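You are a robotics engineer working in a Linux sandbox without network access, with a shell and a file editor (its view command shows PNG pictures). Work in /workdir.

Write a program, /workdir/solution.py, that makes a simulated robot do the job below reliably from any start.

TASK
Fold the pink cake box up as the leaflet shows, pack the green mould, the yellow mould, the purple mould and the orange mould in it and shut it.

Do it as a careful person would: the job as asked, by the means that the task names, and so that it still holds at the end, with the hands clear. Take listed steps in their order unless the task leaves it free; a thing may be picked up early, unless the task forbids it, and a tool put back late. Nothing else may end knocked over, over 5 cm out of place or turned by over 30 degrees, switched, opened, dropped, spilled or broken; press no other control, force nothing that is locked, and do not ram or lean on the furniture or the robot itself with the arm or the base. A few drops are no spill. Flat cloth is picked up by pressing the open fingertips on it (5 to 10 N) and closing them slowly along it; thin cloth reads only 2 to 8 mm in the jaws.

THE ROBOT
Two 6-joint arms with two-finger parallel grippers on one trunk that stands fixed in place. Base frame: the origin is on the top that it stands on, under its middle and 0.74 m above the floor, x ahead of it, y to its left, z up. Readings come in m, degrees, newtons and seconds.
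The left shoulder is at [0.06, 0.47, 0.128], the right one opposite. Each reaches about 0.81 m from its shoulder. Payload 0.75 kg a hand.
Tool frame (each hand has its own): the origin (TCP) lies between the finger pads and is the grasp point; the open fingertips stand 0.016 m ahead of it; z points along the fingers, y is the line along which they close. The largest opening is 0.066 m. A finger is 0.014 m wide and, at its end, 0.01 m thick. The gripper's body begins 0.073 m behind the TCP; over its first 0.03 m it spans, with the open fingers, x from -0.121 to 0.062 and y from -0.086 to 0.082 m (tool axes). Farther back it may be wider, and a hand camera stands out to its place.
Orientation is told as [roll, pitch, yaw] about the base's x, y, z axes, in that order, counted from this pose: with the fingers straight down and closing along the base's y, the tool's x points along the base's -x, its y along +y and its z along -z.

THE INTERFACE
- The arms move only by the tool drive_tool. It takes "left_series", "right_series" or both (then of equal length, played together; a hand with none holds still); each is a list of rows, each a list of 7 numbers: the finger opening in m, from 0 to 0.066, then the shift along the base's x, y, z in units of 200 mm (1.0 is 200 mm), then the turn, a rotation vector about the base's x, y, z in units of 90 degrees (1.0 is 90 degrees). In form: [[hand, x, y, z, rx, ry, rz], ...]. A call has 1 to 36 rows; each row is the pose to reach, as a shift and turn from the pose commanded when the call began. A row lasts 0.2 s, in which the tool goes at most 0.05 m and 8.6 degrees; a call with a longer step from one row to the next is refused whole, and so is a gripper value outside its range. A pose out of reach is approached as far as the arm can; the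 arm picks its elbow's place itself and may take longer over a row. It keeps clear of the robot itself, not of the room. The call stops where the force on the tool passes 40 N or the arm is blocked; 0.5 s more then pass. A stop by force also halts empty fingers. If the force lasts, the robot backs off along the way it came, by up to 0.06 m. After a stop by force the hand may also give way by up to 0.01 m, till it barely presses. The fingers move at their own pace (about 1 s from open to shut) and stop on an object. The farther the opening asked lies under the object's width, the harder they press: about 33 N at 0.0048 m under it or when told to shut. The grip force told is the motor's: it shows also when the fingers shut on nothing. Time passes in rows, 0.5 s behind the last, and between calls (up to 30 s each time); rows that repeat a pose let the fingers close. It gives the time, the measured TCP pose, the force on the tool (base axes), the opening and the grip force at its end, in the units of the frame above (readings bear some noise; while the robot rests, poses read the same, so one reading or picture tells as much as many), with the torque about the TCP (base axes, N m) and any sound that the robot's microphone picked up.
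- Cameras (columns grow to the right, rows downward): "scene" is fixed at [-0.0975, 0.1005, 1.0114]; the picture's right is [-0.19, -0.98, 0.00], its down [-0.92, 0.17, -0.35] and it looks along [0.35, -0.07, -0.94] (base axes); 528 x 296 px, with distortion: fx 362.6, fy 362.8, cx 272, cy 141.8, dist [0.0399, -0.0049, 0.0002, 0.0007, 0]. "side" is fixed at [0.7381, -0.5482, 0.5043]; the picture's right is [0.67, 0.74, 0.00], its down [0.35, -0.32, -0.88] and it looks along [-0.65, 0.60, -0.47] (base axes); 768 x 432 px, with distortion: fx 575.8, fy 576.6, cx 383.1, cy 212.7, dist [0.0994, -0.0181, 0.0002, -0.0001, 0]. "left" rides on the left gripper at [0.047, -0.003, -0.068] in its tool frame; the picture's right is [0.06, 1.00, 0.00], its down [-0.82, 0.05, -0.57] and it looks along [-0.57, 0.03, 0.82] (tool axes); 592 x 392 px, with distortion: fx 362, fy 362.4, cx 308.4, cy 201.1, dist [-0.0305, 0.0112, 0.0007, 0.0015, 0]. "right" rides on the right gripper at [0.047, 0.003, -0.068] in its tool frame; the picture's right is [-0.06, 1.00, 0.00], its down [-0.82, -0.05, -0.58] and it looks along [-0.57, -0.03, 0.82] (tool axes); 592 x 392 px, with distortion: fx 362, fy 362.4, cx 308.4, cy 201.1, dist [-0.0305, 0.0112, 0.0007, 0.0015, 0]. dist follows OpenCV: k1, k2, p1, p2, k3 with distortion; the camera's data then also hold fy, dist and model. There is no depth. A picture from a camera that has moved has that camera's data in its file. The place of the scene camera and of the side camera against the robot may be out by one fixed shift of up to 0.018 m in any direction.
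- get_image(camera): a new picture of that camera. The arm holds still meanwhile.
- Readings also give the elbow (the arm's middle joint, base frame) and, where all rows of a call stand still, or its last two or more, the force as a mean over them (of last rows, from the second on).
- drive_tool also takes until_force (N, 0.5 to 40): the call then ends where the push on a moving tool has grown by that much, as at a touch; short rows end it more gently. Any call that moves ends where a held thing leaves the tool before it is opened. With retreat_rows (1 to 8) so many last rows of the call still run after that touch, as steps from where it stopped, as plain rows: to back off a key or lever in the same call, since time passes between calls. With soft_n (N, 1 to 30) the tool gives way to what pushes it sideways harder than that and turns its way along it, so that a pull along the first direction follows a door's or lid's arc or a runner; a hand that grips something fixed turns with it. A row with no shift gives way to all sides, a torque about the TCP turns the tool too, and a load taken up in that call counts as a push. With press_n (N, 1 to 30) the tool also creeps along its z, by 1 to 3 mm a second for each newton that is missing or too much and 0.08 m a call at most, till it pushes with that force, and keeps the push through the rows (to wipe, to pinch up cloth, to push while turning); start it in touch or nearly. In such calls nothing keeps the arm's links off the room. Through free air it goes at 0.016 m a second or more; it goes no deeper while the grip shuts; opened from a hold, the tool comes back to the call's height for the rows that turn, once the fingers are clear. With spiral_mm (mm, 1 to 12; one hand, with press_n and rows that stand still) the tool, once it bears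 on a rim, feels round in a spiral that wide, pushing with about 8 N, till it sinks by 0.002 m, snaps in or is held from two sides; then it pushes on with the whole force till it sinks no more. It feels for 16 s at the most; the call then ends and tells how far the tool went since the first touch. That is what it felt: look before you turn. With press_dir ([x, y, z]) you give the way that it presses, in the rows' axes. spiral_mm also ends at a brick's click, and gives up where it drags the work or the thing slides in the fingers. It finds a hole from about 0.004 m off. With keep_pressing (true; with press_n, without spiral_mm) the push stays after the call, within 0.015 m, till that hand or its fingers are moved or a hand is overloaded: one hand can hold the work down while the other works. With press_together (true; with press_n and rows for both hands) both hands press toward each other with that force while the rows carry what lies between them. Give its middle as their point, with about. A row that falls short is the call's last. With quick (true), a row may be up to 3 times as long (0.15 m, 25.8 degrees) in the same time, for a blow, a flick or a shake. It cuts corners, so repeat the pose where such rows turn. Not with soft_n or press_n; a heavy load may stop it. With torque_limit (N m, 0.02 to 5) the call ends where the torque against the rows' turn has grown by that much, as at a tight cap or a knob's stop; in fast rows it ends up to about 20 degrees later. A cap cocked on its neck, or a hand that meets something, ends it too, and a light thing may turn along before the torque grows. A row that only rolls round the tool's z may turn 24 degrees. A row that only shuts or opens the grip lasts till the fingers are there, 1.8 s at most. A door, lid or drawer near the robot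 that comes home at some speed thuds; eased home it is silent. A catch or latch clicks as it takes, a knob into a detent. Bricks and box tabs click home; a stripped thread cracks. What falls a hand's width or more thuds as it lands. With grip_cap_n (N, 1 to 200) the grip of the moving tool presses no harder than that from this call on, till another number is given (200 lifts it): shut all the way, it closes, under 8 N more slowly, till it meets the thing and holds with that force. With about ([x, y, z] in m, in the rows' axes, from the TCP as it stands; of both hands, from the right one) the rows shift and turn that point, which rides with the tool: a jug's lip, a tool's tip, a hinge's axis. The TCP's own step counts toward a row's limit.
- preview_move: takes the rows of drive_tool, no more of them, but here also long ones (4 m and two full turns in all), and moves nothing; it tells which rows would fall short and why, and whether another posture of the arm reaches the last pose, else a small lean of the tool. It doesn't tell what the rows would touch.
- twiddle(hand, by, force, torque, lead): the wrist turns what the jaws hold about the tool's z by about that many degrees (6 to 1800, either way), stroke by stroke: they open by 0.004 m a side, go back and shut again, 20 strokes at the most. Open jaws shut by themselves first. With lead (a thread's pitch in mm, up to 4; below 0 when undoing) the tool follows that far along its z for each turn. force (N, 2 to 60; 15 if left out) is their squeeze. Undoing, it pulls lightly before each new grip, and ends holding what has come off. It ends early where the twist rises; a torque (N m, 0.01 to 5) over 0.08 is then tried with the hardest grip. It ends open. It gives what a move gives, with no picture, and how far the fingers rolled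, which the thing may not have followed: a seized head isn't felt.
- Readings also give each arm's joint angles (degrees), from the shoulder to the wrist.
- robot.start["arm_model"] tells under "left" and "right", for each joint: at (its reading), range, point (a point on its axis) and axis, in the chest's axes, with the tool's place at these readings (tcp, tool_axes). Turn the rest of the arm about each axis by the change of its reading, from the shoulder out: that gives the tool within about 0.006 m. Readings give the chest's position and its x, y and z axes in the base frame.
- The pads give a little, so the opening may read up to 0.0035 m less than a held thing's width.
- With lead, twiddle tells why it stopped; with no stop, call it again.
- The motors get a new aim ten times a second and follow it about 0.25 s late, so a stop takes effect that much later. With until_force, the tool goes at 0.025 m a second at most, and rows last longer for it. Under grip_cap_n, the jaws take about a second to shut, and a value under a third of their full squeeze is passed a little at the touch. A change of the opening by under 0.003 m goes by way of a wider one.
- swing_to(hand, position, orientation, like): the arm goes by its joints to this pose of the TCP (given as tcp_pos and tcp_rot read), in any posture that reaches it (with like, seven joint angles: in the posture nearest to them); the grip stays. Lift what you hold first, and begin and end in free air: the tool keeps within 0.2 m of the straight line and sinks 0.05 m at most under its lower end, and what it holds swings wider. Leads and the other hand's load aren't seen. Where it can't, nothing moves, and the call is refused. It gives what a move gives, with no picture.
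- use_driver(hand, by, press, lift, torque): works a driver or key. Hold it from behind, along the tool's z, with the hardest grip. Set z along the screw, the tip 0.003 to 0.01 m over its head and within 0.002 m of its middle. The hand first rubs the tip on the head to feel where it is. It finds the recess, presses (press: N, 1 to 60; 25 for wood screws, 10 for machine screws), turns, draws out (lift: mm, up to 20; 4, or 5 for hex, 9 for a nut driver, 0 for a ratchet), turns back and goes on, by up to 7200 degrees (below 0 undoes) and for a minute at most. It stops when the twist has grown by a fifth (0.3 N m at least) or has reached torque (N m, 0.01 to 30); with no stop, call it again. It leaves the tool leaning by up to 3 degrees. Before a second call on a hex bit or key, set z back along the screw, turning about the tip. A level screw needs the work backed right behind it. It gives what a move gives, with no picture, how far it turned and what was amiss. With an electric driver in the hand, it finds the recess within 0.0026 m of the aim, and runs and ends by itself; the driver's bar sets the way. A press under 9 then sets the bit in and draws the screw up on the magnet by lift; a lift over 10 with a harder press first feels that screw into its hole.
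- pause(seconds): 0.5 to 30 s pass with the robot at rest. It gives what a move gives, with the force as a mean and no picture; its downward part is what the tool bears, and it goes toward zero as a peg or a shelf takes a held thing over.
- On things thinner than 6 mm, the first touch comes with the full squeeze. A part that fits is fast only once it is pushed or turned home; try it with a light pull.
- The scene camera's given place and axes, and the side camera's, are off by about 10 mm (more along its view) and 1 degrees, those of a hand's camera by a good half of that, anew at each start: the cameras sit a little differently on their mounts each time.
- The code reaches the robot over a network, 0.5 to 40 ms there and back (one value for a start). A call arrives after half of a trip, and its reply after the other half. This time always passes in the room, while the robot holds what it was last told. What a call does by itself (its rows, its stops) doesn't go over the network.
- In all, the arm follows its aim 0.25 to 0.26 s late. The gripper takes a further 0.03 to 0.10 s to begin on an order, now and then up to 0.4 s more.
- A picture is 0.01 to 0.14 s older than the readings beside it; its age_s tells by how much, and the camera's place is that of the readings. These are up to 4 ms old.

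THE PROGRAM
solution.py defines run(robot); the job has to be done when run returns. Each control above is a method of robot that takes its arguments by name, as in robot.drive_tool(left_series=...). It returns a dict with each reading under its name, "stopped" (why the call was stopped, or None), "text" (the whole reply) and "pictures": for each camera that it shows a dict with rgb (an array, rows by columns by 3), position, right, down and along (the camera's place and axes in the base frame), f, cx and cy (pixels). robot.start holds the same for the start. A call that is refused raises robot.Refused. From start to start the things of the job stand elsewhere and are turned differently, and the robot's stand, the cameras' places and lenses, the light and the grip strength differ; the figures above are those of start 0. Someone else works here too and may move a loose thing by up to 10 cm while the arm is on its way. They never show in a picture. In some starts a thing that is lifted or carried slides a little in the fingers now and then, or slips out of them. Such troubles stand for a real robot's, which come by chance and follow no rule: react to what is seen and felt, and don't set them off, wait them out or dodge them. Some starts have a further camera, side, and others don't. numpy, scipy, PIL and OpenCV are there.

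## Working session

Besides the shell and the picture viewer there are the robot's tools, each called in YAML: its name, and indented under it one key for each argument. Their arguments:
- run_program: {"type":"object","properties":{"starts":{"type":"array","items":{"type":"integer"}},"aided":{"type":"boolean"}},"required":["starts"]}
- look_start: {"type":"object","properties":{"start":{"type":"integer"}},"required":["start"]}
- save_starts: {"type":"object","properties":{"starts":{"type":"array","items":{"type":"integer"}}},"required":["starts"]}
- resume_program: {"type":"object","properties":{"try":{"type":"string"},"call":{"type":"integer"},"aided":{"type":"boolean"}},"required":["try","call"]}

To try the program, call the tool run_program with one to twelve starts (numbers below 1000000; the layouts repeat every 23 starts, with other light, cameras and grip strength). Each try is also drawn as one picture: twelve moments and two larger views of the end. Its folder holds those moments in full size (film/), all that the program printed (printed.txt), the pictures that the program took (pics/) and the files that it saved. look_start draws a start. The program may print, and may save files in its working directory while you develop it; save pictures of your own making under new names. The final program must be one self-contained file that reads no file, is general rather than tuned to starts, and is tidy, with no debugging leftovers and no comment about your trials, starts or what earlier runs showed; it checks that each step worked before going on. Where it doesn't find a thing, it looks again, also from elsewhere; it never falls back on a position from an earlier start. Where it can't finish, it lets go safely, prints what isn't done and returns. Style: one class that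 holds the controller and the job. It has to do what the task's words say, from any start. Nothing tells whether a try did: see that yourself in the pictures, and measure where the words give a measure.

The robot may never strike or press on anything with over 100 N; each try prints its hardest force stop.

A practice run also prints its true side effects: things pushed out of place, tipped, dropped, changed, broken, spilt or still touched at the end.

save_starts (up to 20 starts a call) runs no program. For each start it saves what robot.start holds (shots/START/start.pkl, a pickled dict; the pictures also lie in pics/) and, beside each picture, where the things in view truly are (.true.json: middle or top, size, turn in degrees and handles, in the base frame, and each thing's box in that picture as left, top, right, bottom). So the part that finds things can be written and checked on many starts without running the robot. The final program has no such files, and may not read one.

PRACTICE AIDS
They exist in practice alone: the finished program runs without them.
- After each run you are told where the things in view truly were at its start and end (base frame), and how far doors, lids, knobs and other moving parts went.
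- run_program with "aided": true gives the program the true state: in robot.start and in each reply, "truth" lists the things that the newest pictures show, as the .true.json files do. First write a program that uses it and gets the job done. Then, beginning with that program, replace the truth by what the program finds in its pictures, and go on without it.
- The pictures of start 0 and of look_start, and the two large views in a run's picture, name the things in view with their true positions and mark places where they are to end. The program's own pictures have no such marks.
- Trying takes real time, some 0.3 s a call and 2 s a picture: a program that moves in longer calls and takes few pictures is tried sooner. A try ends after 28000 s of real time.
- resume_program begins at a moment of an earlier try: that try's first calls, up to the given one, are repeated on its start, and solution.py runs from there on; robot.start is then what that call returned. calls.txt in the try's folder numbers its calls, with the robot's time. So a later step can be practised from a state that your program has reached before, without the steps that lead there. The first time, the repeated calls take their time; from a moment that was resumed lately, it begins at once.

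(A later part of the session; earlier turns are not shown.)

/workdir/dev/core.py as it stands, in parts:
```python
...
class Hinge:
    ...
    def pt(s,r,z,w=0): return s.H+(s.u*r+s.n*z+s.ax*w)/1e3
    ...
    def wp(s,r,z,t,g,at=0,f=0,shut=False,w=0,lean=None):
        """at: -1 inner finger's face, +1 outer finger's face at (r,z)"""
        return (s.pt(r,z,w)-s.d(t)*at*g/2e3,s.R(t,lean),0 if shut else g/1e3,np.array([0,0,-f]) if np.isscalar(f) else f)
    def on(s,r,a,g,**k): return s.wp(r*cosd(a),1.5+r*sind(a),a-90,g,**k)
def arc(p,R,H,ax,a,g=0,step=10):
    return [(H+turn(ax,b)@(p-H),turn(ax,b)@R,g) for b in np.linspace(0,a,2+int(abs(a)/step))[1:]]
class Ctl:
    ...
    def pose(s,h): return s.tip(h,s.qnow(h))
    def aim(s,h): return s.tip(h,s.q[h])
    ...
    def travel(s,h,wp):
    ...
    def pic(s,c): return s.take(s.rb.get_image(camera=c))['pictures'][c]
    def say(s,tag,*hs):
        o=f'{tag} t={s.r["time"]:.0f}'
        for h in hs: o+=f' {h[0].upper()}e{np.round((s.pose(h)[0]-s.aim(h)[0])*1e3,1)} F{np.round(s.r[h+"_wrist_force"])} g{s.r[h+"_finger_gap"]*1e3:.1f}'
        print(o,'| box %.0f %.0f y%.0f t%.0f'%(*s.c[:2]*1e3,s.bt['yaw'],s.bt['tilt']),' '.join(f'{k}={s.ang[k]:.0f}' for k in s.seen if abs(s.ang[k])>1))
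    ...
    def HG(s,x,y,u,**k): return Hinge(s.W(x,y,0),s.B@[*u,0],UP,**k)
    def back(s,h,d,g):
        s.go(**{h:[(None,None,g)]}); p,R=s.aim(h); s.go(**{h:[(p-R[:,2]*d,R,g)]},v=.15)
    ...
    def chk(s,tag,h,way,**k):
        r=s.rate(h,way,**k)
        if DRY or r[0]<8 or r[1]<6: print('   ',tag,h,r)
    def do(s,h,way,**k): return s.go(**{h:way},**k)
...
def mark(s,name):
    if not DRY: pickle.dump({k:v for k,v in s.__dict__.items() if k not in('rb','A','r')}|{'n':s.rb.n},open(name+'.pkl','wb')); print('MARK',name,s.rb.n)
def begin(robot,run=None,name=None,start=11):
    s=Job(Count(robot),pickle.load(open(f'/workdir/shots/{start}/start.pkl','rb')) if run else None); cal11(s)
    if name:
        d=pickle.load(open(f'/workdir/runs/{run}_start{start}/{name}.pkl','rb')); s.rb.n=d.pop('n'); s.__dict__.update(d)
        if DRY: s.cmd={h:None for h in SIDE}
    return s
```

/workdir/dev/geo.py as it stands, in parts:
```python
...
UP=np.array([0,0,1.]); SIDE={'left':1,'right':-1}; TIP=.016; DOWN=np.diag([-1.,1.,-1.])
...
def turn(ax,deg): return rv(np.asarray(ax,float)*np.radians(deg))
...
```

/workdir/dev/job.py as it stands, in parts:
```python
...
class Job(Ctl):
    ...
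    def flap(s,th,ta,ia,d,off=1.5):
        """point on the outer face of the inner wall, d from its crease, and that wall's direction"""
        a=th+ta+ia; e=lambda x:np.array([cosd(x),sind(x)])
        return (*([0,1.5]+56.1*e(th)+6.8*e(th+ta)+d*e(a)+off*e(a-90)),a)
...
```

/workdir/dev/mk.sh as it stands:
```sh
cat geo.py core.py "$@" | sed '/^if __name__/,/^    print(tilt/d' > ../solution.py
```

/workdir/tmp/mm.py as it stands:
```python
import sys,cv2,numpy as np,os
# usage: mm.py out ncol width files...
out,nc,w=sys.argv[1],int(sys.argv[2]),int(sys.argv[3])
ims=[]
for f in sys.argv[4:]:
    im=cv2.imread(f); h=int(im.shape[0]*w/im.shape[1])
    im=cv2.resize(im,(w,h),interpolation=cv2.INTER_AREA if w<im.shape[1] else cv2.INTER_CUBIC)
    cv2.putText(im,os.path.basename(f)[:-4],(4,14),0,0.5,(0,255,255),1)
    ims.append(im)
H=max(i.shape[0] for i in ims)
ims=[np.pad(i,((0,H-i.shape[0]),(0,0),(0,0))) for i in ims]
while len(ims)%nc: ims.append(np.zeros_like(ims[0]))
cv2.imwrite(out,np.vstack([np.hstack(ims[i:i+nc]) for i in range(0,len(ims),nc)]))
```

resume_program:
  try: "037_start11"
  call: 117
  aided: true

```text
start 11: the program ran to its end; ended at 354 s after 14 calls; force stops 0; side effects: cake box left back ear is still touched; picture: runs/038_start11/film.png
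truly, at the start (base frame, m): pink cake box middle [0.222, -0.118, 0.002], turned 89.0 degrees; mould middle [0.07, 0.339, 0.02], turned -129.0 degrees; pink cake box inside top [0.218, -0.118, 0.003], turned 89.0 degrees; mould middle [0.017, 0.274, 0.02], turned -122.0 degrees; mould middle [0.135, 0.286, 0.02], turned -115.0 degrees; mould middle [0.083, 0.221, 0.02], turned -108.0 degrees; pink cake box left inner wall middle [0.218, -0.317, 0.002], turned to 0.0 degrees (shut 90.0, open 0.0); pink cake box left front ear middle [0.3, -0.248, 0.002], turned to -0.0 degrees (shut 90.0, open 0.0); pink cake box left wall top middle [0.218, -0.286, 0.002], turned to 0.0 degrees (shut 90.0, open 0.0); pink cake box left outer wall middle [0.219, -0.255, 0.002], turned to -0.0 degrees (shut 90.0, open 0.0); small white board middle [0.076, 0.28, 0.005], turned -129.0 degrees; pink cake box right inner wall middle [0.226, 0.08, 0.002], turned to 0.0 degrees (shut 90.0, open 0.0); pink cake box left back ear middle [0.139, -0.245, 0.002], turned to 0.0 degrees (shut 90.0, open 0.0); pink cake box right wall top middle [0.225, 0.05, 0.002], turned to 0.0 degrees (shut 90.0, open 0.0); pink cake box front wall middle [0.304, -0.12, 0.002], turned to -0.0 degrees (shut 90.0, open 0.0); pink cake box right front ear middle [0.305, 0.009, 0.002], turned to -0.0 degrees (shut 90.0, open 0.0)
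truly, at the end (base frame, m): pink cake box middle [0.243, -0.074, 0.003], turned 82.0 degrees; pink cake box inside top [0.239, -0.074, 0.004], turned 82.0 degrees; mould middle [0.017, 0.274, 0.02], turned -122.0 degrees; mould middle [0.135, 0.286, 0.02], turned -115.0 degrees; mould middle [0.083, 0.221, 0.02], turned -108.0 degrees; pink cake box left back ear middle [0.199, -0.174, 0.028], turned to 91.6 degrees (shut 90.0, open 0.0); pink cake box right inner wall middle [0.259, 0.044, 0.068], turned to 59.9 degrees (shut 90.0, open 0.0); pink cake box left outer wall middle [0.224, -0.21, 0.002], turned to 0.7 degrees (shut 90.0, open 0.0); pink cake box right wall top middle [0.262, 0.067, 0.051], turned to 38.2 degrees (shut 90.0, open 0.0); pink cake box right front ear middle [0.289, 0.025, 0.031], turned to 88.3 degrees (shut 90.0, open 0.0); pink cake box left wall top middle [0.22, -0.241, 0.002], turned to 0.6 degrees (shut 90.0, open 0.0); pink cake box left front ear middle [0.285, -0.21, 0.028], turned to -11.2 degrees (shut 90.0, open 0.0); pink cake box right outer wall middle [0.26, 0.05, 0.026], turned to 51.1 degrees (shut 90.0, open 0.0); pink cake box right back ear middle [0.228, 0.034, 0.03], turned to 87.8 degrees (shut 90.0, open 0.0); pink cake box left lid wing middle [0.144, -0.18, 0.101], turned to 0.5 degrees (shut 90.0, open 0.0); pink cake box left inner wall middle [0.215, -0.271, 0.002], turned to 0.3 degrees (shut 90.0, open 0.0)
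truly, parts that move: pink cake box left inner wall turns from 90 (shut) to 0 (open) degrees: 0 at the start, 0 to 0.3 on the way, 0.3 at the end; pink cake box left front ear turns from 90 (shut) to 0 (open) degrees: -0 at the start, -11.3 to -0 on the way, -11.2 at the end; pink cake box left wall top turns from 90 (shut) to 0 (open) degrees: 0 at the start, 0 to 0.7 on the way, 0.6 at the end; pink cake box left outer wall turns from 90 (shut) to 0 (open) degrees: -0 at the start, -0 to 0.7 on the way, 0.7 at the end; pink cake box right inner wall turns from 90 (shut) to 0 (open) degrees: 0 at the start, 0 to 110.7 on the way, 59.9 at the end; pink cake box left back ear turns from 90 (shut) to 0 (open) degrees: 0 at the start, 0 to 92.6 on the way, 91.6 at the end; pink cake box right wall top turns from 90 (shut) to 0 (open) degrees: 0 at the start, 0 to 71.3 on the way, 38.2 at the end; pink cake box front wall turns from 90 (shut) to 0 (open) degrees: -0 at the start, -0 to 90.5 on the way, 87.1 at the end
up t=333 | box 243 -77 y82 t0 back=93 lid=-37 fear+=88 bear+=88 inner+=1 fear-=-11 bear-=92
    roll left (31, 2, 'fear+')
mid t=342 Le[0.2 1.2 1.7] F[-6. 12. -1.] g64.4 | box 243 -76 y82 t0 fear+=88 bear+=89 outer+=79 top+=45 inner+=3 fear-=-11 bear-=92
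over t=343 Le[2.1 2.6 2. ] F[-7. 14.  1.] g64.2 | box 243 -76 y82 t0 fear+=90 bear+=90 outer+=90 top+=71 inner+=15 fear-=-11 bear-=92
30 t=345 Le[ 2.1 -2.7  6.8] F[ 1. -1.  6.] g43.3 | box 243 -76 y82 t0 fear+=90 bear+=90 outer+=90 top+=70 inner+=46 fear-=-11 bear-=92
  STOP stopped in row 4 (left hand): the held thing left the tool; the commanded pose is now
60 t=348 Le[ 1.5 -2.1  5.7] F[  5. -10.   0.] g28.8 | box 243 -76 y82 t0 fear+=90 bear+=90 outer+=90 top+=70 inner+=78 fear-=-11 bear-=92
90 t=349 Le[ 2.9 -3.8  7.4] F[  8. -13.   3.] g9.9 | box 244 -77 y81 t0 fear+=90 bear+=90 outer+=90 top+=69 inner+=110 fear-=-11 bear-=93
squeezed t=350 Le[ 1.9 -2.3  7.5] F[ 3. -7.  1.] g8.6 | box 243 -76 y82 t0 fear+=90 bear+=90 outer+=90 top+=69 inner+=111 fear-=-11 bear-=92
MARK squeezed 127
opened t=352 Le[ 1.  -2.6  7.3] F[ 3. -5.  0.] g30.6 | box 243 -76 y82 t0 fear+=89 bear+=89 outer+=88 top+=63 inner+=97 fear-=-11 bear-=92
away t=354 Le[-0.7 -0.   1. ] F[-0.  0. -5.] g30.4 | box 243 -74 y82 t1 fear+=88 bear+=88 outer+=51 top+=38 inner+=60 fear-=-11 bear-=92
end t=354 | box 243 -74 y82 t1 fear+=88 bear+=88 outer+=51 top+=38 inner+=60 fear-=-11 bear-=92
MARK roll 131
```

```bash
cd /workdir/dev; cat > e12.py <<'E'
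def run(robot):
    s=begin(robot,'038','squeezed'); s.pic('side'); s.say('side'); s.pic('left'); s.say('left')
    s.do(L,[(None,None,.0095)],hold=2); s.say('light',L)
    F=s.HG(-54.1,-105,(-1,0)); p,Q=s.aim(R)
    for a in(-2,-4,-6):
        w=arc(p,Q,F.pt(0,1.5),F.ax,a)[-1]; s.do(R,[(*w,-3*UP)],hold=1); s.say(f'back {a}',R)
    s.pic('left'); s.say('left')
    p,Q=s.aim(L)
    for f in(4,8,12):
        s.do(L,[(p,Q,.009,-f*UP)],hold=2); s.say(f'down {f}',L)
    s.pic('left'); s.pic('scene'); s.say('scene')
    s.do(L,[(p,Q,.009)]); s.back(L,.07,.03); s.say('away'); mark(s,'roll')
E
sh mk.sh job.py e12.py; python3 dry.py | grep -v ' t=' | tail -8
```

```text
15.2 12
```

resume_program:
  try: "038_start11"
  call: 127
  aided: true

```text
start 11: the program ran to its end; ended at 363 s after 17 calls; force stops 0; side effects: cake box left back ear is still touched; picture: runs/039_start11/film.png
truly, at the start (base frame, m): pink cake box middle [0.222, -0.118, 0.002], turned 89.0 degrees; mould middle [0.07, 0.339, 0.02], turned -129.0 degrees; pink cake box inside top [0.218, -0.118, 0.003], turned 89.0 degrees; mould middle [0.017, 0.274, 0.02], turned -122.0 degrees; mould middle [0.135, 0.286, 0.02], turned -115.0 degrees; mould middle [0.083, 0.221, 0.02], turned -108.0 degrees; pink cake box left inner wall middle [0.218, -0.317, 0.002], turned to 0.0 degrees (shut 90.0, open 0.0); pink cake box left front ear middle [0.3, -0.248, 0.002], turned to -0.0 degrees (shut 90.0, open 0.0); pink cake box left wall top middle [0.218, -0.286, 0.002], turned to 0.0 degrees (shut 90.0, open 0.0); pink cake box left outer wall middle [0.219, -0.255, 0.002], turned to -0.0 degrees (shut 90.0, open 0.0); small white board middle [0.076, 0.28, 0.005],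 turned -129.0 degrees; pink cake box right inner wall middle [0.226, 0.08, 0.002], turned to 0.0 degrees (shut 90.0, open 0.0); pink cake box left back ear middle [0.139, -0.245, 0.002], turned to 0.0 degrees (shut 90.0, open 0.0); pink cake box right wall top middle [0.225, 0.05, 0.002], turned to 0.0 degrees (shut 90.0, open 0.0); pink cake box front wall middle [0.304, -0.12, 0.002], turned to -0.0 degrees (shut 90.0, open 0.0); pink cake box right front ear middle [0.305, 0.009, 0.002], turned to -0.0 degrees (shut 90.0, open 0.0)
truly, at the end (base frame, m): pink cake box middle [0.242, -0.074, 0.006], turned 83.0 degrees; pink cake box inside top [0.238, -0.073, 0.008], turned 83.0 degrees; mould middle [0.017, 0.274, 0.02], turned -122.0 degrees; mould middle [0.135, 0.286, 0.02], turned -115.0 degrees; mould middle [0.083, 0.221, 0.02], turned -108.0 degrees; pink cake box left back ear middle [0.196, -0.174, 0.036], turned to 90.6 degrees (shut 90.0, open 0.0); pink cake box right inner wall middle [0.26, 0.041, 0.069], turned to 68.3 degrees (shut 90.0, open 0.0); pink cake box left outer wall middle [0.224, -0.209, 0.005], turned to 1.1 degrees (shut 90.0, open 0.0); pink cake box right wall top middle [0.263, 0.067, 0.056], turned to 38.2 degrees (shut 90.0, open 0.0); pink cake box left wall top middle [0.22, -0.24, 0.005], turned to 0.6 degrees (shut 90.0, open 0.0); pink cake box right outer wall middle [0.259, 0.051, 0.03], turned to 51.8 degrees (shut 90.0, open 0.0); pink cake box left front ear middle [0.286, -0.209, 0.027], turned to -11.2 degrees (shut 90.0, open 0.0); pink cake box left lid wing middle [0.134, -0.179, 0.103], turned to 0.5 degrees (shut 90.0, open 0.0); pink cake box left inner wall middle [0.216, -0.271, 0.005], turned to 0.3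 degrees (shut 90.0, open 0.0); pink cake box back wall middle [0.186, -0.067, 0.037], turned to 82.7 degrees (shut 90.0, open 0.0); pink cake box right lid wing middle [0.164, 0.053, 0.107], turned to -0.2 degrees (shut 90.0, open 0.0)
truly, parts that move: pink cake box left inner wall turns from 90 (shut) to 0 (open) degrees: 0 at the start, 0 to 0.3 on the way, 0.3 at the end; pink cake box left front ear turns from 90 (shut) to 0 (open) degrees: -0 at the start, -11.2 to -0 on the way, -11.2 at the end; pink cake box left wall top turns from 90 (shut) to 0 (open) degrees: 0 at the start, 0 to 0.6 on the way, 0.6 at the end; pink cake box left outer wall turns from 90 (shut) to 0 (open) degrees: -0 at the start, -0 to 1.1 on the way, 1.1 at the end; pink cake box right inner wall turns from 90 (shut) to 0 (open) degrees: 0 at the start, 0 to 116 on the way, 68.3 at the end; pink cake box left back ear turns from 90 (shut) to 0 (open) degrees: 0 at the start, 0 to 92.6 on the way, 90.6 at the end; pink cake box right wall top turns from 90 (shut) to 0 (open) degrees: 0 at the start, 0 to 71.3 on the way, 38.2 at the end; pink cake box front wall turns from 90 (shut) to 0 (open) degrees: -0 at the start, -0 to 87.1 on the way, 87.1 at the end
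side t=350 | box 243 -76 y82 t0 back=92 fear+=90 bear+=90 outer+=90 inner+=111 fear-=-11 bear-=92
left t=350 | box 243 -76 y82 t0 back=92 outer+=90 top+=69 inner+=111 fear-=-11 bear-=92
light t=352 Le[ 1.6 -1.9  7.4] F[ 3. -5.  0.] g9.7 | box 243 -75 y82 t0 back=92 outer+=90 top+=66 inner+=112 fear-=-11 bear-=92
back -2 t=352 Re[ 2.  -2.6  5.5] F[ 8.  8. -5.] g1.8 | box 242 -76 y82 t2 back=88 outer+=90 top+=66 inner+=112 fear-=-11 bear-=90
back -4 t=353 Re[ 1.3 -2.4  5.8] F[ 8.  6. -5.] g1.8 | box 242 -76 y82 t2 front=87 back=85 outer+=90 top+=66 inner+=112 fear-=-11 bear-=91
back -6 t=354 Re[ 1.4 -2.3  6.3] F[ 8.  6. -5.] g1.8 | box 242 -76 y82 t3 front=87 back=83 outer+=90 top+=66 inner+=112 fear-=-11 bear-=91
left t=354 | box 242 -76 y82 t3 front=87 back=83 outer+=90 top+=66 inner+=112 fear-=-11 bear-=91
  STOP stopped in row 3 (left hand): the held thing left the tool; the commanded pose is now
down 4 t=357 Le[ 0.4 -1.4  5.3] F[ 1. -5.  2.] g9.9 | box 242 -75 y83 t3 front=87 back=83 outer+=90 top+=63 inner+=115 fear-=-11 bear-=90
  STOP stopped in row 3 (left hand): the held thing left the tool; the commanded pose is now
down 8 t=358 Le[-0.9  0.1  2.9] F[-4.  4.  2.] g9.8 | box 241 -74 y83 t3 front=87 back=83 outer+=90 top+=63 inner+=116 fear-=-11 bear-=90
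down 12 t=359 Le[-1.1  0.6  1.4] F[-2. -0.  6.] g9.7 | box 241 -74 y83 t3 front=87 back=83 outer+=90 top+=64 inner+=116 fear-=-11 bear-=90
scene t=359 | box 241 -74 y83 t3 front=87 back=83 outer+=90 top+=64 inner+=116 fear-=-11 bear-=90
away t=363 | box 242 -74 y83 t3 back=83 outer+=52 top+=38 inner+=68 fear-=-11 bear-=91 outer-=1
MARK roll 144
```

```bash
cd /workdir; ls runs/039_start11/pics; f=$(ls runs/039_start11/pics/*_left.png | head -2); python3 tmp/mm.py tmp/v.png 2 760 $f $(ls runs/039_start11/pics/*_side.png | tail -1) $(ls runs/039_start11/pics/*_scene.png | tail -1)
```

```text
166_side.json
166_side.png
167_left.json
167_left.png
172_left.json
172_left.png
178_left.json
178_left.png
179_scene.json
179_scene.png
```

View /workdir/tmp/v.png

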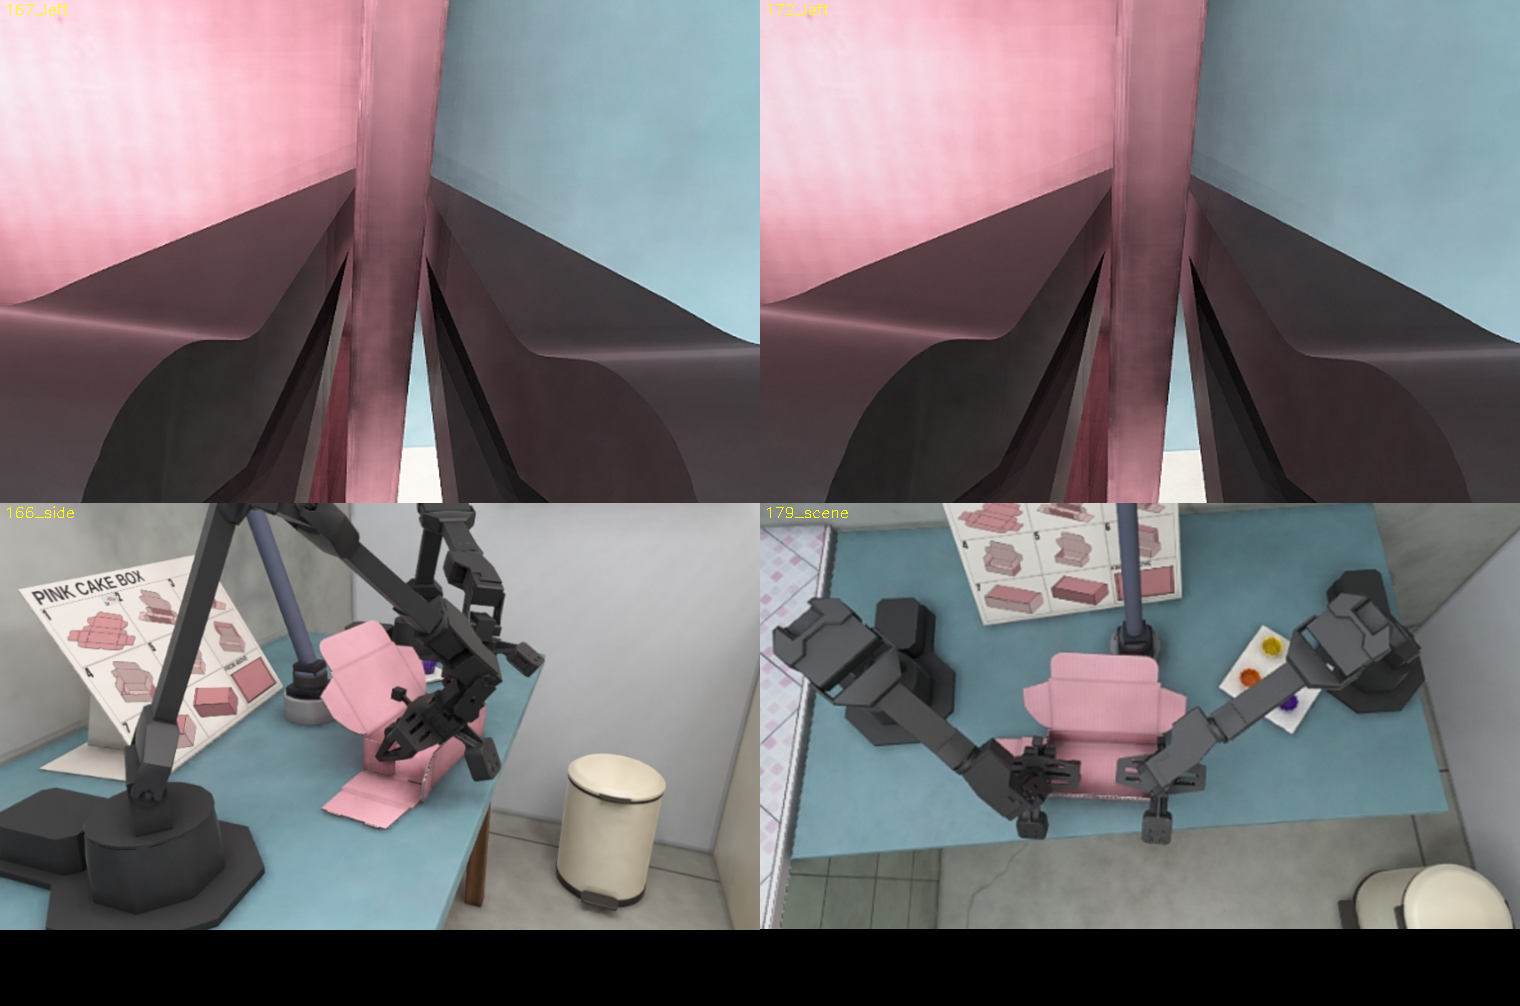

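```bash
cd /workdir/dev; cat > e12.py <<'E'
def run(robot):
    s=begin(robot,'038','squeezed'); s.ang['lid']=-20
    s.do(R,[(None,None,0)]); s.back(R,.06,.02); s.pic('scene'); s.say('released',L)
    F=s.HG(54.1,-50,(1,0),side=1,lean=20); way=[F.on(75,87,30),F.on(38,87,30)]
    s.chk('grab',R,way); s.travel(R,way[0]); s.do(R,way[1:]); s.do(R,[F.on(38,87,0)]); s.do(R,[F.on(38,87,0,f=4)]); s.pic('scene'); s.say('grabbed',R)
    s.do(L,[(None,None,.011)],hold=2); s.say('light',L)
    for a in(90,93,96):
        s.do(R,[F.on(38,a,0,f=4)],hold=1); s.say(f'front {a}',R)
    for g in(.009,.007,0): s.do(L,[(None,None,g)],hold=3); s.say('tight',L)
    s.do(L,[(None,None,.02)]); s.back(L,.07,.03); s.pic('left'); s.say('away'); mark(s,'roll')
E
sh mk.sh job.py e12.py; python3 dry.py | grep -v ' t=' | tail -8
```

```text
    grab right (37, 13, 'front')
23.9 19
```

resume_program:
  try: "038_start11"
  call: 127
  aided: true

```text
start 11: the program ran to its end; ended at 375 s after 22 calls; force stops 0; side effects: cake box front is still touched; cake box flap is still touched; picture: runs/040_start11/film.png
truly, at the start (base frame, m): pink cake box middle [0.222, -0.118, 0.002], turned 89.0 degrees; mould middle [0.07, 0.339, 0.02], turned -129.0 degrees; pink cake box inside top [0.218, -0.118, 0.003], turned 89.0 degrees; mould middle [0.017, 0.274, 0.02], turned -122.0 degrees; mould middle [0.135, 0.286, 0.02], turned -115.0 degrees; mould middle [0.083, 0.221, 0.02], turned -108.0 degrees; pink cake box left inner wall middle [0.218, -0.317, 0.002], turned to 0.0 degrees (shut 90.0, open 0.0); pink cake box left front ear middle [0.3, -0.248, 0.002], turned to -0.0 degrees (shut 90.0, open 0.0); pink cake box left wall top middle [0.218, -0.286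, 0.002], turned to 0.0 degrees (shut 90.0, open 0.0); pink cake box left outer wall middle [0.219, -0.255, 0.002], turned to -0.0 degrees (shut 90.0, open 0.0); small white board middle [0.076, 0.28, 0.005], turned -129.0 degrees; pink cake box right inner wall middle [0.226, 0.08, 0.002], turned to 0.0 degrees (shut 90.0, open 0.0); pink cake box left back ear middle [0.139, -0.245, 0.002], turned to 0.0 degrees (shut 90.0, open 0.0); pink cake box right wall top middle [0.225, 0.05, 0.002], turned to 0.0 degrees (shut 90.0, open 0.0); pink cake box front wall middle [0.304, -0.12, 0.002], turned to -0.0 degrees (shut 90.0, open 0.0); pink cake box right front ear middle [0.305, 0.009, 0.002], turned to -0.0 degrees (shut 90.0, open 0.0)
truly, at the end (base frame, m): pink cake box middle [0.241, -0.075, 0.004], turned 82.0 degrees; pink cake box inside top [0.237, -0.075, 0.005], turned 82.0 degrees; mould middle [0.017, 0.274, 0.02], turned -122.0 degrees; mould middle [0.135, 0.286, 0.02], turned -115.0 degrees; mould middle [0.083, 0.221, 0.02], turned -108.0 degrees; pink cake box right inner wall middle [0.256, 0.042, 0.065], turned to 70.3 degrees (shut 90.0, open 0.0); pink cake box front wall middle [0.292, -0.083, 0.034], turned to 92.4 degrees (shut 90.0, open 0.0); pink cake box right wall top middle [0.26, 0.067, 0.052], turned to 35.7 degrees (shut 90.0, open 0.0); pink cake box left front ear middle [0.278, -0.21, 0.034], turned to -11.1 degrees (shut 90.0, open 0.0); pink cake box left outer wall middle [0.221, -0.21, 0.004], turned to 0.4 degrees (shut 90.0, open 0.0); pink cake box left back ear middle [0.176, -0.172, 0.037], turned to 87.7 degrees (shut 90.0, open 0.0); pink cake box left wall top middle [0.217, -0.241, 0.004], turned to 0.6 degrees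 (shut 90.0, open 0.0); pink cake box back wall middle [0.172, -0.065, 0.025], turned to 57.4 degrees (shut 90.0, open 0.0); pink cake box left inner wall middle [0.212, -0.272, 0.005], turned to 0.2 degrees (shut 90.0, open 0.0); pink cake box right lid wing middle [0.124, 0.061, 0.066], turned to -0.2 degrees (shut 90.0, open 0.0); pink cake box left lid wing middle [0.09, -0.171, 0.067], turned to 0.5 degrees (shut 90.0, open 0.0)
truly, parts that move: pink cake box left inner wall turns from 90 (shut) to 0 (open) degrees: 0 at the start, 0 to 0.3 on the way, 0.2 at the end; pink cake box left front ear turns from 90 (shut) to 0 (open) degrees: -0 at the start, -11.2 to -0 on the way, -11.1 at the end; pink cake box left wall top turns from 90 (shut) to 0 (open) degrees: 0 at the start, 0 to 0.6 on the way, 0.6 at the end; pink cake box left outer wall turns from 90 (shut) to 0 (open) degrees: -0 at the start, -0.1 to 0.4 on the way, 0.4 at the end; pink cake box right inner wall turns from 90 (shut) to 0 (open) degrees: 0 at the start, 0 to 120.5 on the way, 70.3 at the end; pink cake box left back ear turns from 90 (shut) to 0 (open) degrees: 0 at the start, 0 to 91.9 on the way, 87.7 at the end; pink cake box right wall top turns from 90 (shut) to 0 (open) degrees: 0 at the start, 0 to 69.4 on the way, 35.7 at the end; pink cake box front wall turns from 90 (shut) to 0 (open) degrees: -0 at the start, -0 to 92.4 on the way, 92.4 at the end
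released t=354 Le[ 1.6 -1.8  7.6] F[ 3. -5.  2.] g8.5 | box 243 -76 y82 t1 front=87 back=82 outer+=90 top+=69 inner+=111 fear-=-11 bear-=88
grabbed t=361 Re[-2.  -2.2  6.8] F[-2. -2.  4.] g2.2 | box 242 -76 y81 t1 front=87 back=82 lid=-36 outer+=90 top+=68 inner+=112 fear-=-11 bear-=88
light t=362 Le[-0.3 -2.3  7.6] F[  5. -10.   3.] g9.8 | box 241 -76 y82 t0 front=87 back=81 outer+=90 top+=63 inner+=115 fear-=-11 bear-=88
front 90 t=364 Re[-2.9 -3.   6.7] F[ 7.  8. -0.] g2.2 | box 241 -76 y82 t1 front=89 back=81 outer+=90 top+=61 inner+=116 fear-=-11 bear-=88
front 93 t=365 Re[-2.8 -3.3  7.3] F[ 5.  7. -1.] g2.2 | box 241 -76 y82 t1 front=91 back=81 outer+=90 top+=61 inner+=116 fear-=-11 bear-=88
front 96 t=366 Re[-1.8 -3.1  8.4] F[7. 7. 0.] g2.5 | box 241 -76 y82 t2 front=92 back=81 outer+=90 top+=61 inner+=116 fear-=-11 bear-=88
  STOP stopped in row 3 (left hand): the held thing left the tool; the commanded pose is now
tight t=369 Le[-0.9 -1.7  6.7] F[-1. -0.  0.] g9.7 | box 241 -75 y82 t2 front=92 back=81 outer+=90 top+=58 inner+=120 fear-=-11 bear-=88
tight t=370 Le[-0.7 -1.5  6.6] F[-0. -2.  0.] g8.7 | box 241 -75 y82 t3 front=92 back=81 outer+=90 top+=58 inner+=120 fear-=-11 bear-=88
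tight t=372 Le[-0.7 -1.4  6.6] F[-0. -2.  0.] g8.6 | box 241 -75 y82 t3 front=92 back=81 outer+=90 top+=58 inner+=120 fear-=-11 bear-=88
away t=375 | box 241 -75 y82 t3 front=92 back=57 top+=36 inner+=70 fear-=-11 bear-=88
MARK roll 149
```

```bash
cd /workdir; python3 - <<'E'
import json,glob
seen={}
for f in sorted(glob.glob('shots/*/pics/*.true.json')):
    tr=json.load(open(f)); tr=tr if isinstance(tr,list) else tr['things']
    for t in tr:
        if t['name'] not in seen: seen[t['name']]=t
for n,t in seen.items():
    if 'left' not in n: print({k:v for k,v in t.items() if k not in('box',)})
E
```

```text
{'name': 'pink cake box', 'centre': [0.222, -0.044, 0.002], 'size': [0.216, 0.108, 0.003], 'yaw': 75.0, 'tilt': 0, 'foot_top_z': [0.0, 0.003]}
{'name': 'mould', 'centre': [0.104, 0.311, 0.02], 'size': [0.043, 0.043, 0.021], 'yaw': -109.0, 'tilt': 0, 'foot_top_z': [0.01, 0.031]}
{'name': 'pink cake box inside', 'top': [0.218, -0.043, 0.003], 'size': [0.172, 0.081], 'yaw': 75.0}
{'name': 'pink cake box right front ear', 'centre': [0.333, 0.059, 0.002], 'handles': [[0.334, 0.078, 0.002]], 'moves': 'turns', 'axis': [0.97, -0.26, 0.0], 'pivot': [0.329, 0.036, 0.002], 'now': -0.0, 'shut_open': [90.0, 0.0]}
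{'name': 'pink cake box right outer wall', 'centre': [0.258, 0.088, 0.002], 'moves': 'turns', 'axis': [0.97, -0.26, 0.0], 'pivot': [0.25, 0.06, 0.002], 'now': -0.0, 'shut_open': [90.0, 0.0]}
{'name': 'pink cake box front wall', 'centre': [0.301, -0.065, 0.002], 'moves': 'turns', 'axis': [-0.26, -0.97, 0.0], 'pivot': [0.274, -0.058, 0.002], 'now': -0.0, 'shut_open': [90.0, 0.0]}
{'name': 'pink cake box right wall top', 'centre': [0.266, 0.118, 0.002], 'moves': 'turns', 'axis': [0.97, -0.26, 0.0], 'pivot': [0.265, 0.114, 0.002], 'now': 0.0, 'shut_open': [90.0, 0.0]}
{'name': 'pink cake box right inner wall', 'centre': [0.274, 0.148, 0.002], 'handles': [[0.279, 0.167, 0.002]], 'moves': 'turns', 'axis': [0.97, -0.26, 0.0], 'pivot': [0.267, 0.121, 0.002], 'now': 0.0, 'shut_open': [90.0, 0.0]}
{'name': 'pink cake box right back ear', 'centre': [0.178, 0.101, 0.002], 'handles': [[0.186, 0.118, 0.002]], 'moves': 'turns', 'axis': [0.97, -0.26, 0.0], 'pivot': [0.17, 0.079, 0.002], 'now': 0.0, 'shut_open': [90.0, 0.0]}
{'name': 'pink cake box back wall', 'centre': [0.143, -0.023, 0.002], 'moves': 'turns', 'axis': [0.26, 0.97, 0.0], 'pivot': [0.17, -0.03, 0.002], 'now': -0.0, 'shut_open': [90.0, 0.0]}
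{'name': 'pink cake box right lid wing', 'centre': [0.095, 0.111, 0.002], 'handles': [[0.089, 0.132, 0.002]], 'moves': 'turns', 'axis': [0.97, -0.26, 0.0], 'pivot': [0.092, 0.091, 0.002], 'now': 0.0, 'shut_open': [90.0, 0.0]}
{'name': 'small white board', 'centre': [0.139, 0.293, 0.005], 'size': [0.17, 0.17, 0.01], 'yaw': 72.0, 'tilt': 0, 'foot_top_z': [0.0, 0.01]}
{'name': 'pink cake box lid', 'centre': [0.085, -0.05, 0.002], 'moves': 'turns', 'axis': [0.19, 0.98, 0.0], 'pivot': [0.137, -0.06, 0.002], 'now': -0.0, 'shut_open': [90.0, 0.0]}
```

```bash
cd /workdir/dev; cat > e12.py <<'E'
def run(robot):
    s=begin(robot,'037','back'); s.pic('scene'); s.ang['lid']=-20
    p,Q=s.aim(L); s.do(L,[(p+[0,0,.06],Q,0)]); s.pic('scene'); s.say('up')
    k=1; h=L; F=s.HG(6,108.2*k,(0,k),side=k,lean=10*k)
    def P(th,ta):
        r,z,a=s.flap(th,ta,ta,28); return F.wp(r+10,z,0,64,-1)
    def D(b,d,out):
        r,z,a=s.flap(90,90,b,d); g=min(64,1.5+out-r); return F.wp(r,z,0,g,-1)
    a=F.wp(92,72,0,64,-1); push=[a]+[P(a,.35*a) for a in(70,80,90)]+[P(90,40),F.wp(-40,63,0,64,-1)]
    down=[D(0,38,18),D(15,38,10),D(30,38,2),D(45,38,0),D(60,38,0),D(75,38,0),D(90,38,0)]
    s.travel(h,(a[0]+[0,0,.05],*a[1:])); s.do(h,push+down[:2],v=.06); s.say('15',h); mark(s,'over')
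    G=s.HG(-54.1,-105,(-1,0)); p,Q=s.aim(R)
    for a in(-2,-3.5,-5):
        w=arc(p,Q,G.pt(0,1.5),G.ax,a)[-1]; s.do(R,[(*w,-8*UP)],hold=2); s.say(f'back {a}',R)
        if s.ang['back']<90: break
    for w in down[2:]: s.do(h,[w],v=.03); s.say('down',h)
    mark(s,'down')
    for g in(.009,.007,0): s.do(L,[(None,None,g)],hold=3); s.say('tight',L)
    s.do(L,[(None,None,.02)]); s.back(L,.07,.03); s.pic('left'); s.say('away'); mark(s,'roll')
E
sh mk.sh job.py e12.py; python3 dry.py | grep -v ' t=' | tail -8
```

```text
  !! travel clearance left (np.float64(-0.0005901902289023372), 'tuck')
28.699999999999996 19
```

resume_program:
  try: "037_start11"
  call: 117
  aided: true

```text
start 11: the program ran to its end; ended at 358 s after 20 calls; force stops 0; side effects: cake box left back ear is still touched; picture: runs/041_start11/film.png
truly, at the start (base frame, m): pink cake box middle [0.222, -0.118, 0.002], turned 89.0 degrees; mould middle [0.07, 0.339, 0.02], turned -129.0 degrees; pink cake box inside top [0.218, -0.118, 0.003], turned 89.0 degrees; mould middle [0.017, 0.274, 0.02], turned -122.0 degrees; mould middle [0.135, 0.286, 0.02], turned -115.0 degrees; mould middle [0.083, 0.221, 0.02], turned -108.0 degrees; pink cake box left inner wall middle [0.218, -0.317, 0.002], turned to 0.0 degrees (shut 90.0, open 0.0); pink cake box left front ear middle [0.3, -0.248, 0.002], turned to -0.0 degrees (shut 90.0, open 0.0); pink cake box left wall top middle [0.218, -0.286, 0.002], turned to 0.0 degrees (shut 90.0, open 0.0); pink cake box left outer wall middle [0.219, -0.255, 0.002], turned to -0.0 degrees (shut 90.0, open 0.0); small white board middle [0.076, 0.28, 0.005], turned -129.0 degrees; pink cake box right inner wall middle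 [0.226, 0.08, 0.002], turned to 0.0 degrees (shut 90.0, open 0.0); pink cake box left back ear middle [0.139, -0.245, 0.002], turned to 0.0 degrees (shut 90.0, open 0.0); pink cake box right wall top middle [0.225, 0.05, 0.002], turned to 0.0 degrees (shut 90.0, open 0.0); pink cake box front wall middle [0.304, -0.12, 0.002], turned to -0.0 degrees (shut 90.0, open 0.0); pink cake box right front ear middle [0.305, 0.009, 0.002], turned to -0.0 degrees (shut 90.0, open 0.0)
truly, at the end (base frame, m): pink cake box middle [0.242, -0.075, 0.002], turned 82.0 degrees; pink cake box inside top [0.238, -0.074, 0.004], turned 82.0 degrees; mould middle [0.017, 0.274, 0.02], turned -122.0 degrees; mould middle [0.135, 0.286, 0.02], turned -115.0 degrees; mould middle [0.083, 0.221, 0.02], turned -108.0 degrees; pink cake box left back ear middle [0.198, -0.175, 0.028], turned to 90.9 degrees (shut 90.0, open 0.0); pink cake box right inner wall middle [0.258, 0.041, 0.067], turned to 43.9 degrees (shut 90.0, open 0.0); pink cake box left outer wall middle [0.223, -0.21, 0.002], turned to 0.5 degrees (shut 90.0, open 0.0); pink cake box right wall top middle [0.261, 0.066, 0.05], turned to 53.8 degrees (shut 90.0, open 0.0); pink cake box left wall top middle [0.219, -0.241, 0.002], turned to 0.6 degrees (shut 90.0, open 0.0); pink cake box left front ear middle [0.284, -0.21, 0.028], turned to -11.2 degrees (shut 90.0, open 0.0); pink cake box right outer wall middle [0.259, 0.05, 0.025], turned to 51.3 degrees (shut 90.0, open 0.0); pink cake box left lid wing middle [0.142, -0.18, 0.1], turned to 0.5 degrees (shut 90.0, open 0.0); pink cake box left inner wall middle [0.215, -0.272, 0.002], turned to 0.3 degrees (shut 90.0, open 0.0); pink cake box right lid wing middle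 [0.174, 0.052, 0.102], turned to -0.2 degrees (shut 90.0, open 0.0); pink cake box back wall middle [0.189, -0.068, 0.03], turned to 91.0 degrees (shut 90.0, open 0.0)
truly, parts that move: pink cake box left inner wall turns from 90 (shut) to 0 (open) degrees: 0 at the start, 0 to 0.3 on the way, 0.3 at the end; pink cake box left front ear turns from 90 (shut) to 0 (open) degrees: -0 at the start, -11.2 to -0 on the way, -11.2 at the end; pink cake box left wall top turns from 90 (shut) to 0 (open) degrees: 0 at the start, 0 to 0.6 on the way, 0.6 at the end; pink cake box left outer wall turns from 90 (shut) to 0 (open) degrees: -0 at the start, -0 to 0.5 on the way, 0.5 at the end; pink cake box right inner wall turns from 90 (shut) to 0 (open) degrees: 0 at the start, 0 to 78.4 on the way, 43.9 at the end; pink cake box left back ear turns from 90 (shut) to 0 (open) degrees: 0 at the start, 0 to 91.9 on the way, 90.9 at the end; pink cake box right wall top turns from 90 (shut) to 0 (open) degrees: 0 at the start, 0 to 98.9 on the way, 53.8 at the end; pink cake box front wall turns from 90 (shut) to 0 (open) degrees: -0 at the start, -0 to 87.1 on the way, 87.1 at the end
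up t=333 | box 243 -77 y82 t0 back=93 lid=-37 fear+=88 bear+=88 inner+=1 fear-=-11 bear-=92
15 t=343 Le[ 3.4 -1.8 11.4] F[-4. 11.  9.] g54.5 | box 243 -76 y82 t0 fear+=90 bear+=90 outer+=90 top+=71 inner+=22 fear-=-11 bear-=92
MARK over 122
back -2 t=344 Re[ 3.5 -2.2 -1.2] F[2. 0. 8.] g2.1 | box 243 -76 y82 t0 fear+=90 bear+=90 outer+=90 top+=71 inner+=22 fear-=-11 bear-=91
back -3.5 t=345 Re[ 4.1 -2.3 -1.8] F[5. 3. 7.] g2.1 | box 243 -76 y82 t0 fear+=90 bear+=90 outer+=90 top+=70 inner+=29 fear-=-11 bear-=92
back -5 t=346 Re[ 4.7 -2.3 -2.4] F[6. 2. 6.] g2.1 | box 243 -76 y82 t0 fear+=90 bear+=90 outer+=90 top+=75 inner+=26 fear-=-11 bear-=92
down t=347 Le[ 1.9 -2.3  2.8] F[ 3. -2.  5.] g43.9 | box 243 -76 y82 t0 fear+=89 bear+=90 outer+=89 top+=93 inner+=25 fear-=-11 bear-=92
down t=348 Le[ 0.2 -2.7  2.9] F[ 2. -5.  6.] g36.5 | box 243 -76 y82 t0 fear+=90 bear+=90 outer+=90 top+=99 inner+=33 fear-=-11 bear-=92
down t=349 Le[ 1.8 -2.   5.6] F[  8. -13.   0.] g31.9 | box 243 -77 y81 t0 fear+=90 bear+=90 outer+=90 top+=98 inner+=46 fear-=-11 bear-=92
down t=350 Le[ 2.  -3.6  8.6] F[  6. -11.   4.] g19.7 | box 244 -77 y81 t0 fear+=90 bear+=90 outer+=90 top+=98 inner+=60 fear-=-11 bear-=92
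down t=351 Le[ 1.8 -6.4 10.9] F[  7. -12.   4.] g16.8 | box 243 -77 y81 t0 fear+=89 bear+=89 outer+=89 top+=88 inner+=77 fear-=-11 bear-=92
MARK down 130
tight t=352 Le[ 1.8 -6.3 10.9] F[  6. -12.   4.] g16.5 | box 243 -77 y81 t0 fear+=89 bear+=89 outer+=89 top+=87 inner+=77 fear-=-11 bear-=92
tight t=353 Le[ 1.7 -6.3 10.9] F[  5. -10.   4.] g16.6 | box 243 -77 y81 t0 fear+=89 bear+=89 outer+=89 top+=87 inner+=78 fear-=-11 bear-=92
tight t=355 Le[ 1.7 -6.2 10.9] F[  5. -11.   3.] g16.5 | box 243 -77 y81 t0 fear+=89 bear+=89 outer+=89 top+=86 inner+=78 fear-=-11 bear-=92
away t=358 | box 242 -75 y82 t0 back=91 outer+=51 top+=54 inner+=44 fear-=-11 bear-=91
MARK roll 137
```

```bash
cd /workdir/dev; cat > e12.py <<'E'
def run(robot):
    s=begin(robot,'038','squeezed'); s.ang['lid']=-20; s.pic('left')
    G=s.HG(-54.1,-105,(-1,0)); p,Q=s.aim(R)
    for a in(-3,-5,-6.5):
        w=arc(p,Q,G.pt(0,1.5),G.ax,a)[-1]; s.do(R,[(*w,-8*UP)],hold=2); s.say(f'back {a}',R)
        if s.ang['back']<90.5: break
    p,Q=s.aim(L)
    for c in(14,9,6):
        s.do(L,[(p,Q,0)],hold=4,grip_cap_n=c); s.say(f'cap {c} {s.r["left_finger_force"]}',L)
    s.do(L,[(p,Q,0,-10*UP)],hold=3,grip_cap_n=9); s.say('drag',L); mark(s,'drag')
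    s.do(L,[(p,Q,0)],hold=3,grip_cap_n=200); s.say('full',L)
    s.do(L,[(None,None,.02)]); s.back(L,.07,.03); s.pic('left'); s.say('away'); mark(s,'roll')
E
sh mk.sh job.py e12.py; python3 dry.py | grep -v ' t=' | tail -8
```

```text
18.5 13
```

resume_program:
  try: "038_start11"
  call: 127
  aided: true

```text
start 11: the program ran to its end; ended at 363 s after 11 calls; force stops 0; side effects: cake box left back ear is still touched; picture: runs/042_start11/film.png
truly, at the start (base frame, m): pink cake box middle [0.222, -0.118, 0.002], turned 89.0 degrees; mould middle [0.07, 0.339, 0.02], turned -129.0 degrees; pink cake box inside top [0.218, -0.118, 0.003], turned 89.0 degrees; mould middle [0.017, 0.274, 0.02], turned -122.0 degrees; mould middle [0.135, 0.286, 0.02], turned -115.0 degrees; mould middle [0.083, 0.221, 0.02], turned -108.0 degrees; pink cake box left inner wall middle [0.218, -0.317, 0.002], turned to 0.0 degrees (shut 90.0, open 0.0); pink cake box left front ear middle [0.3, -0.248, 0.002], turned to -0.0 degrees (shut 90.0, open 0.0); pink cake box left wall top middle [0.218, -0.286, 0.002], turned to 0.0 degrees (shut 90.0, open 0.0); pink cake box left outer wall middle [0.219, -0.255, 0.002], turned to -0.0 degrees (shut 90.0, open 0.0); small white board middle [0.076, 0.28, 0.005], turned -129.0 degrees; pink cake box right inner wall middle [0.226, 0.08, 0.002], turned to 0.0 degrees (shut 90.0, open 0.0); pink cake box left back ear middle [0.139, -0.245, 0.002], turned to 0.0 degrees (shut 90.0, open 0.0); pink cake box right wall top middle [0.225, 0.05, 0.002], turned to 0.0 degrees (shut 90.0, open 0.0); pink cake box front wall middle [0.304, -0.12, 0.002], turned to -0.0 degrees (shut 90.0, open 0.0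); pink cake box right front ear middle [0.305, 0.009, 0.002], turned to -0.0 degrees (shut 90.0, open 0.0)
truly, at the end (base frame, m): pink cake box middle [0.242, -0.076, 0.003], turned 83.0 degrees; pink cake box inside top [0.238, -0.076, 0.004], turned 83.0 degrees; mould middle [0.017, 0.274, 0.02], turned -122.0 degrees; mould middle [0.135, 0.286, 0.02], turned -115.0 degrees; mould middle [0.083, 0.221, 0.02], turned -108.0 degrees; pink cake box left back ear middle [0.198, -0.177, 0.03], turned to 90.3 degrees (shut 90.0, open 0.0); pink cake box right inner wall middle [0.256, 0.041, 0.066], turned to 65.4 degrees (shut 90.0, open 0.0); pink cake box left outer wall middle [0.225, -0.212, 0.002], turned to 0.5 degrees (shut 90.0, open 0.0); pink cake box right wall top middle [0.259, 0.066, 0.051], turned to 38.5 degrees (shut 90.0, open 0.0); pink cake box left wall top middle [0.222, -0.243, 0.002], turned to 0.6 degrees (shut 90.0, open 0.0); pink cake box left front ear middle [0.286, -0.211, 0.028], turned to -11.2 degrees (shut 90.0, open 0.0); pink cake box left lid wing middle [0.139, -0.183, 0.1], turned to 0.5 degrees (shut 90.0, open 0.0); pink cake box left inner wall middle [0.218, -0.273, 0.003], turned to 0.3 degrees (shut 90.0, open 0.0); pink cake box back wall middle [0.187, -0.07, 0.032], turned to 87.7 degrees (shut 90.0, open 0.0); pink cake box right lid wing middle [0.167, 0.05, 0.102], turned to -0.2 degrees (shut 90.0, open 0.0); pink cake box front wall middle [0.297, -0.083, 0.03], turned to 87.1 degrees (shut 90.0, open 0.0)
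truly, parts that move: pink cake box left inner wall turns from 90 (shut) to 0 (open) degrees: 0 at the start, 0 to 0.3 on the way, 0.3 at the end; pink cake box left front ear turns from 90 (shut) to 0 (open) degrees: -0 at the start, -11.2 to -0 on the way, -11.2 at the end; pink cake box left wall top turns from 90 (shut) to 0 (open) degrees: 0 at the start, 0 to 0.6 on the way, 0.6 at the end; pink cake box left outer wall turns from 90 (shut) to 0 (open) degrees: -0 at the start, -0 to 0.5 on the way, 0.5 at the end; pink cake box right inner wall turns from 90 (shut) to 0 (open) degrees: 0 at the start, 0 to 110.7 on the way, 65.4 at the end; pink cake box left back ear turns from 90 (shut) to 0 (open) degrees: 0 at the start, 0 to 91.9 on the way, 90.3 at the end; pink cake box right wall top turns from 90 (shut) to 0 (open) degrees: 0 at the start, 0 to 69.7 on the way, 38.5 at the end; pink cake box front wall turns from 90 (shut) to 0 (open) degrees: -0 at the start, -0 to 87.1 on the way, 87.1 at the end
back -3 t=352 Re[ 2.4 -2.3  2.6] F[ 8.  8. -3.] g1.9 | box 243 -77 y82 t0 back=89 outer+=90 top+=70 inner+=110 fear-=-11 bear-=91
cap 14 14.6 t=353 Le[ 0.5 -2.4  7.4] F[-0. -3.  1.] g9.0 | box 243 -77 y82 t0 back=89 outer+=90 top+=69 inner+=111 fear-=-11 bear-=91
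cap 9 10.8 t=354 Le[ 0.2 -2.6  7.3] F[ 0. -2.  0.] g9.3 | box 243 -77 y82 t0 back=89 outer+=90 top+=69 inner+=110 fear-=-11 bear-=90
cap 6 7.6 t=356 Le[-0.1 -2.8  7.3] F[ 1. -4.  1.] g9.3 | box 243 -77 y82 t0 back=89 outer+=90 top+=69 inner+=110 fear-=-11 bear-=90
drag t=358 Le[ 0.  -2.7  6.6] F[-0. -1.  9.] g9.4 | box 243 -77 y82 t0 back=89 outer+=90 top+=69 inner+=110 fear-=-11 bear-=90
MARK drag 133
full t=359 Le[-0.7 -1.8  6.6] F[ 0. -4. -2.] g8.7 | box 242 -76 y83 t0 back=89 outer+=90 top+=70 inner+=110 fear-=-11 bear-=90
away t=363 | box 242 -76 y83 t1 front=87 back=88 top+=38 inner+=65 fear-=-11 bear-=90
MARK roll 138
```

```bash
cd /workdir/dev; cat > e12.py <<'E'
def run(robot):
    s=begin(robot,'042','drag'); s.ang['lid']=-20; s.pic('left')
    p,Q=s.aim(L); s.do(L,[(p,Q,0)],hold=3,grip_cap_n=200); p=s.pose(L)[0]; s.do(L,[(p,Q,0,-4*UP)],hold=1); s.say('full',L)
    for a in(5,10,15,20):
        s.do(L,[(p,turn(s.B[:,0],a)@Q,0,-6*UP)],hold=1); s.say(f'roll {a}',L)
        if s.ang['top+']>84: break
    mark(s,'rolled'); Q=turn(s.B[:,0],a)@Q
    if s.ang['top+']<84:
        for f in(12,17,22): s.do(L,[(p,Q,0,-f*UP)],hold=2,grip_cap_n=14); s.say(f'drag {f}',L)
    s.do(L,[(s.pose(L)[0],Q,0)]); s.do(L,[(None,None,.035)],grip_cap_n=200); s.say('open'); s.back(L,.07,.035); s.pic('left'); s.say('away'); mark(s,'roll')
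E
sh mk.sh job.py e12.py; python3 dry.py | grep -v ' t=' | tail -8
```

```text
  !! joint margin left -7.7
16.6 14
```

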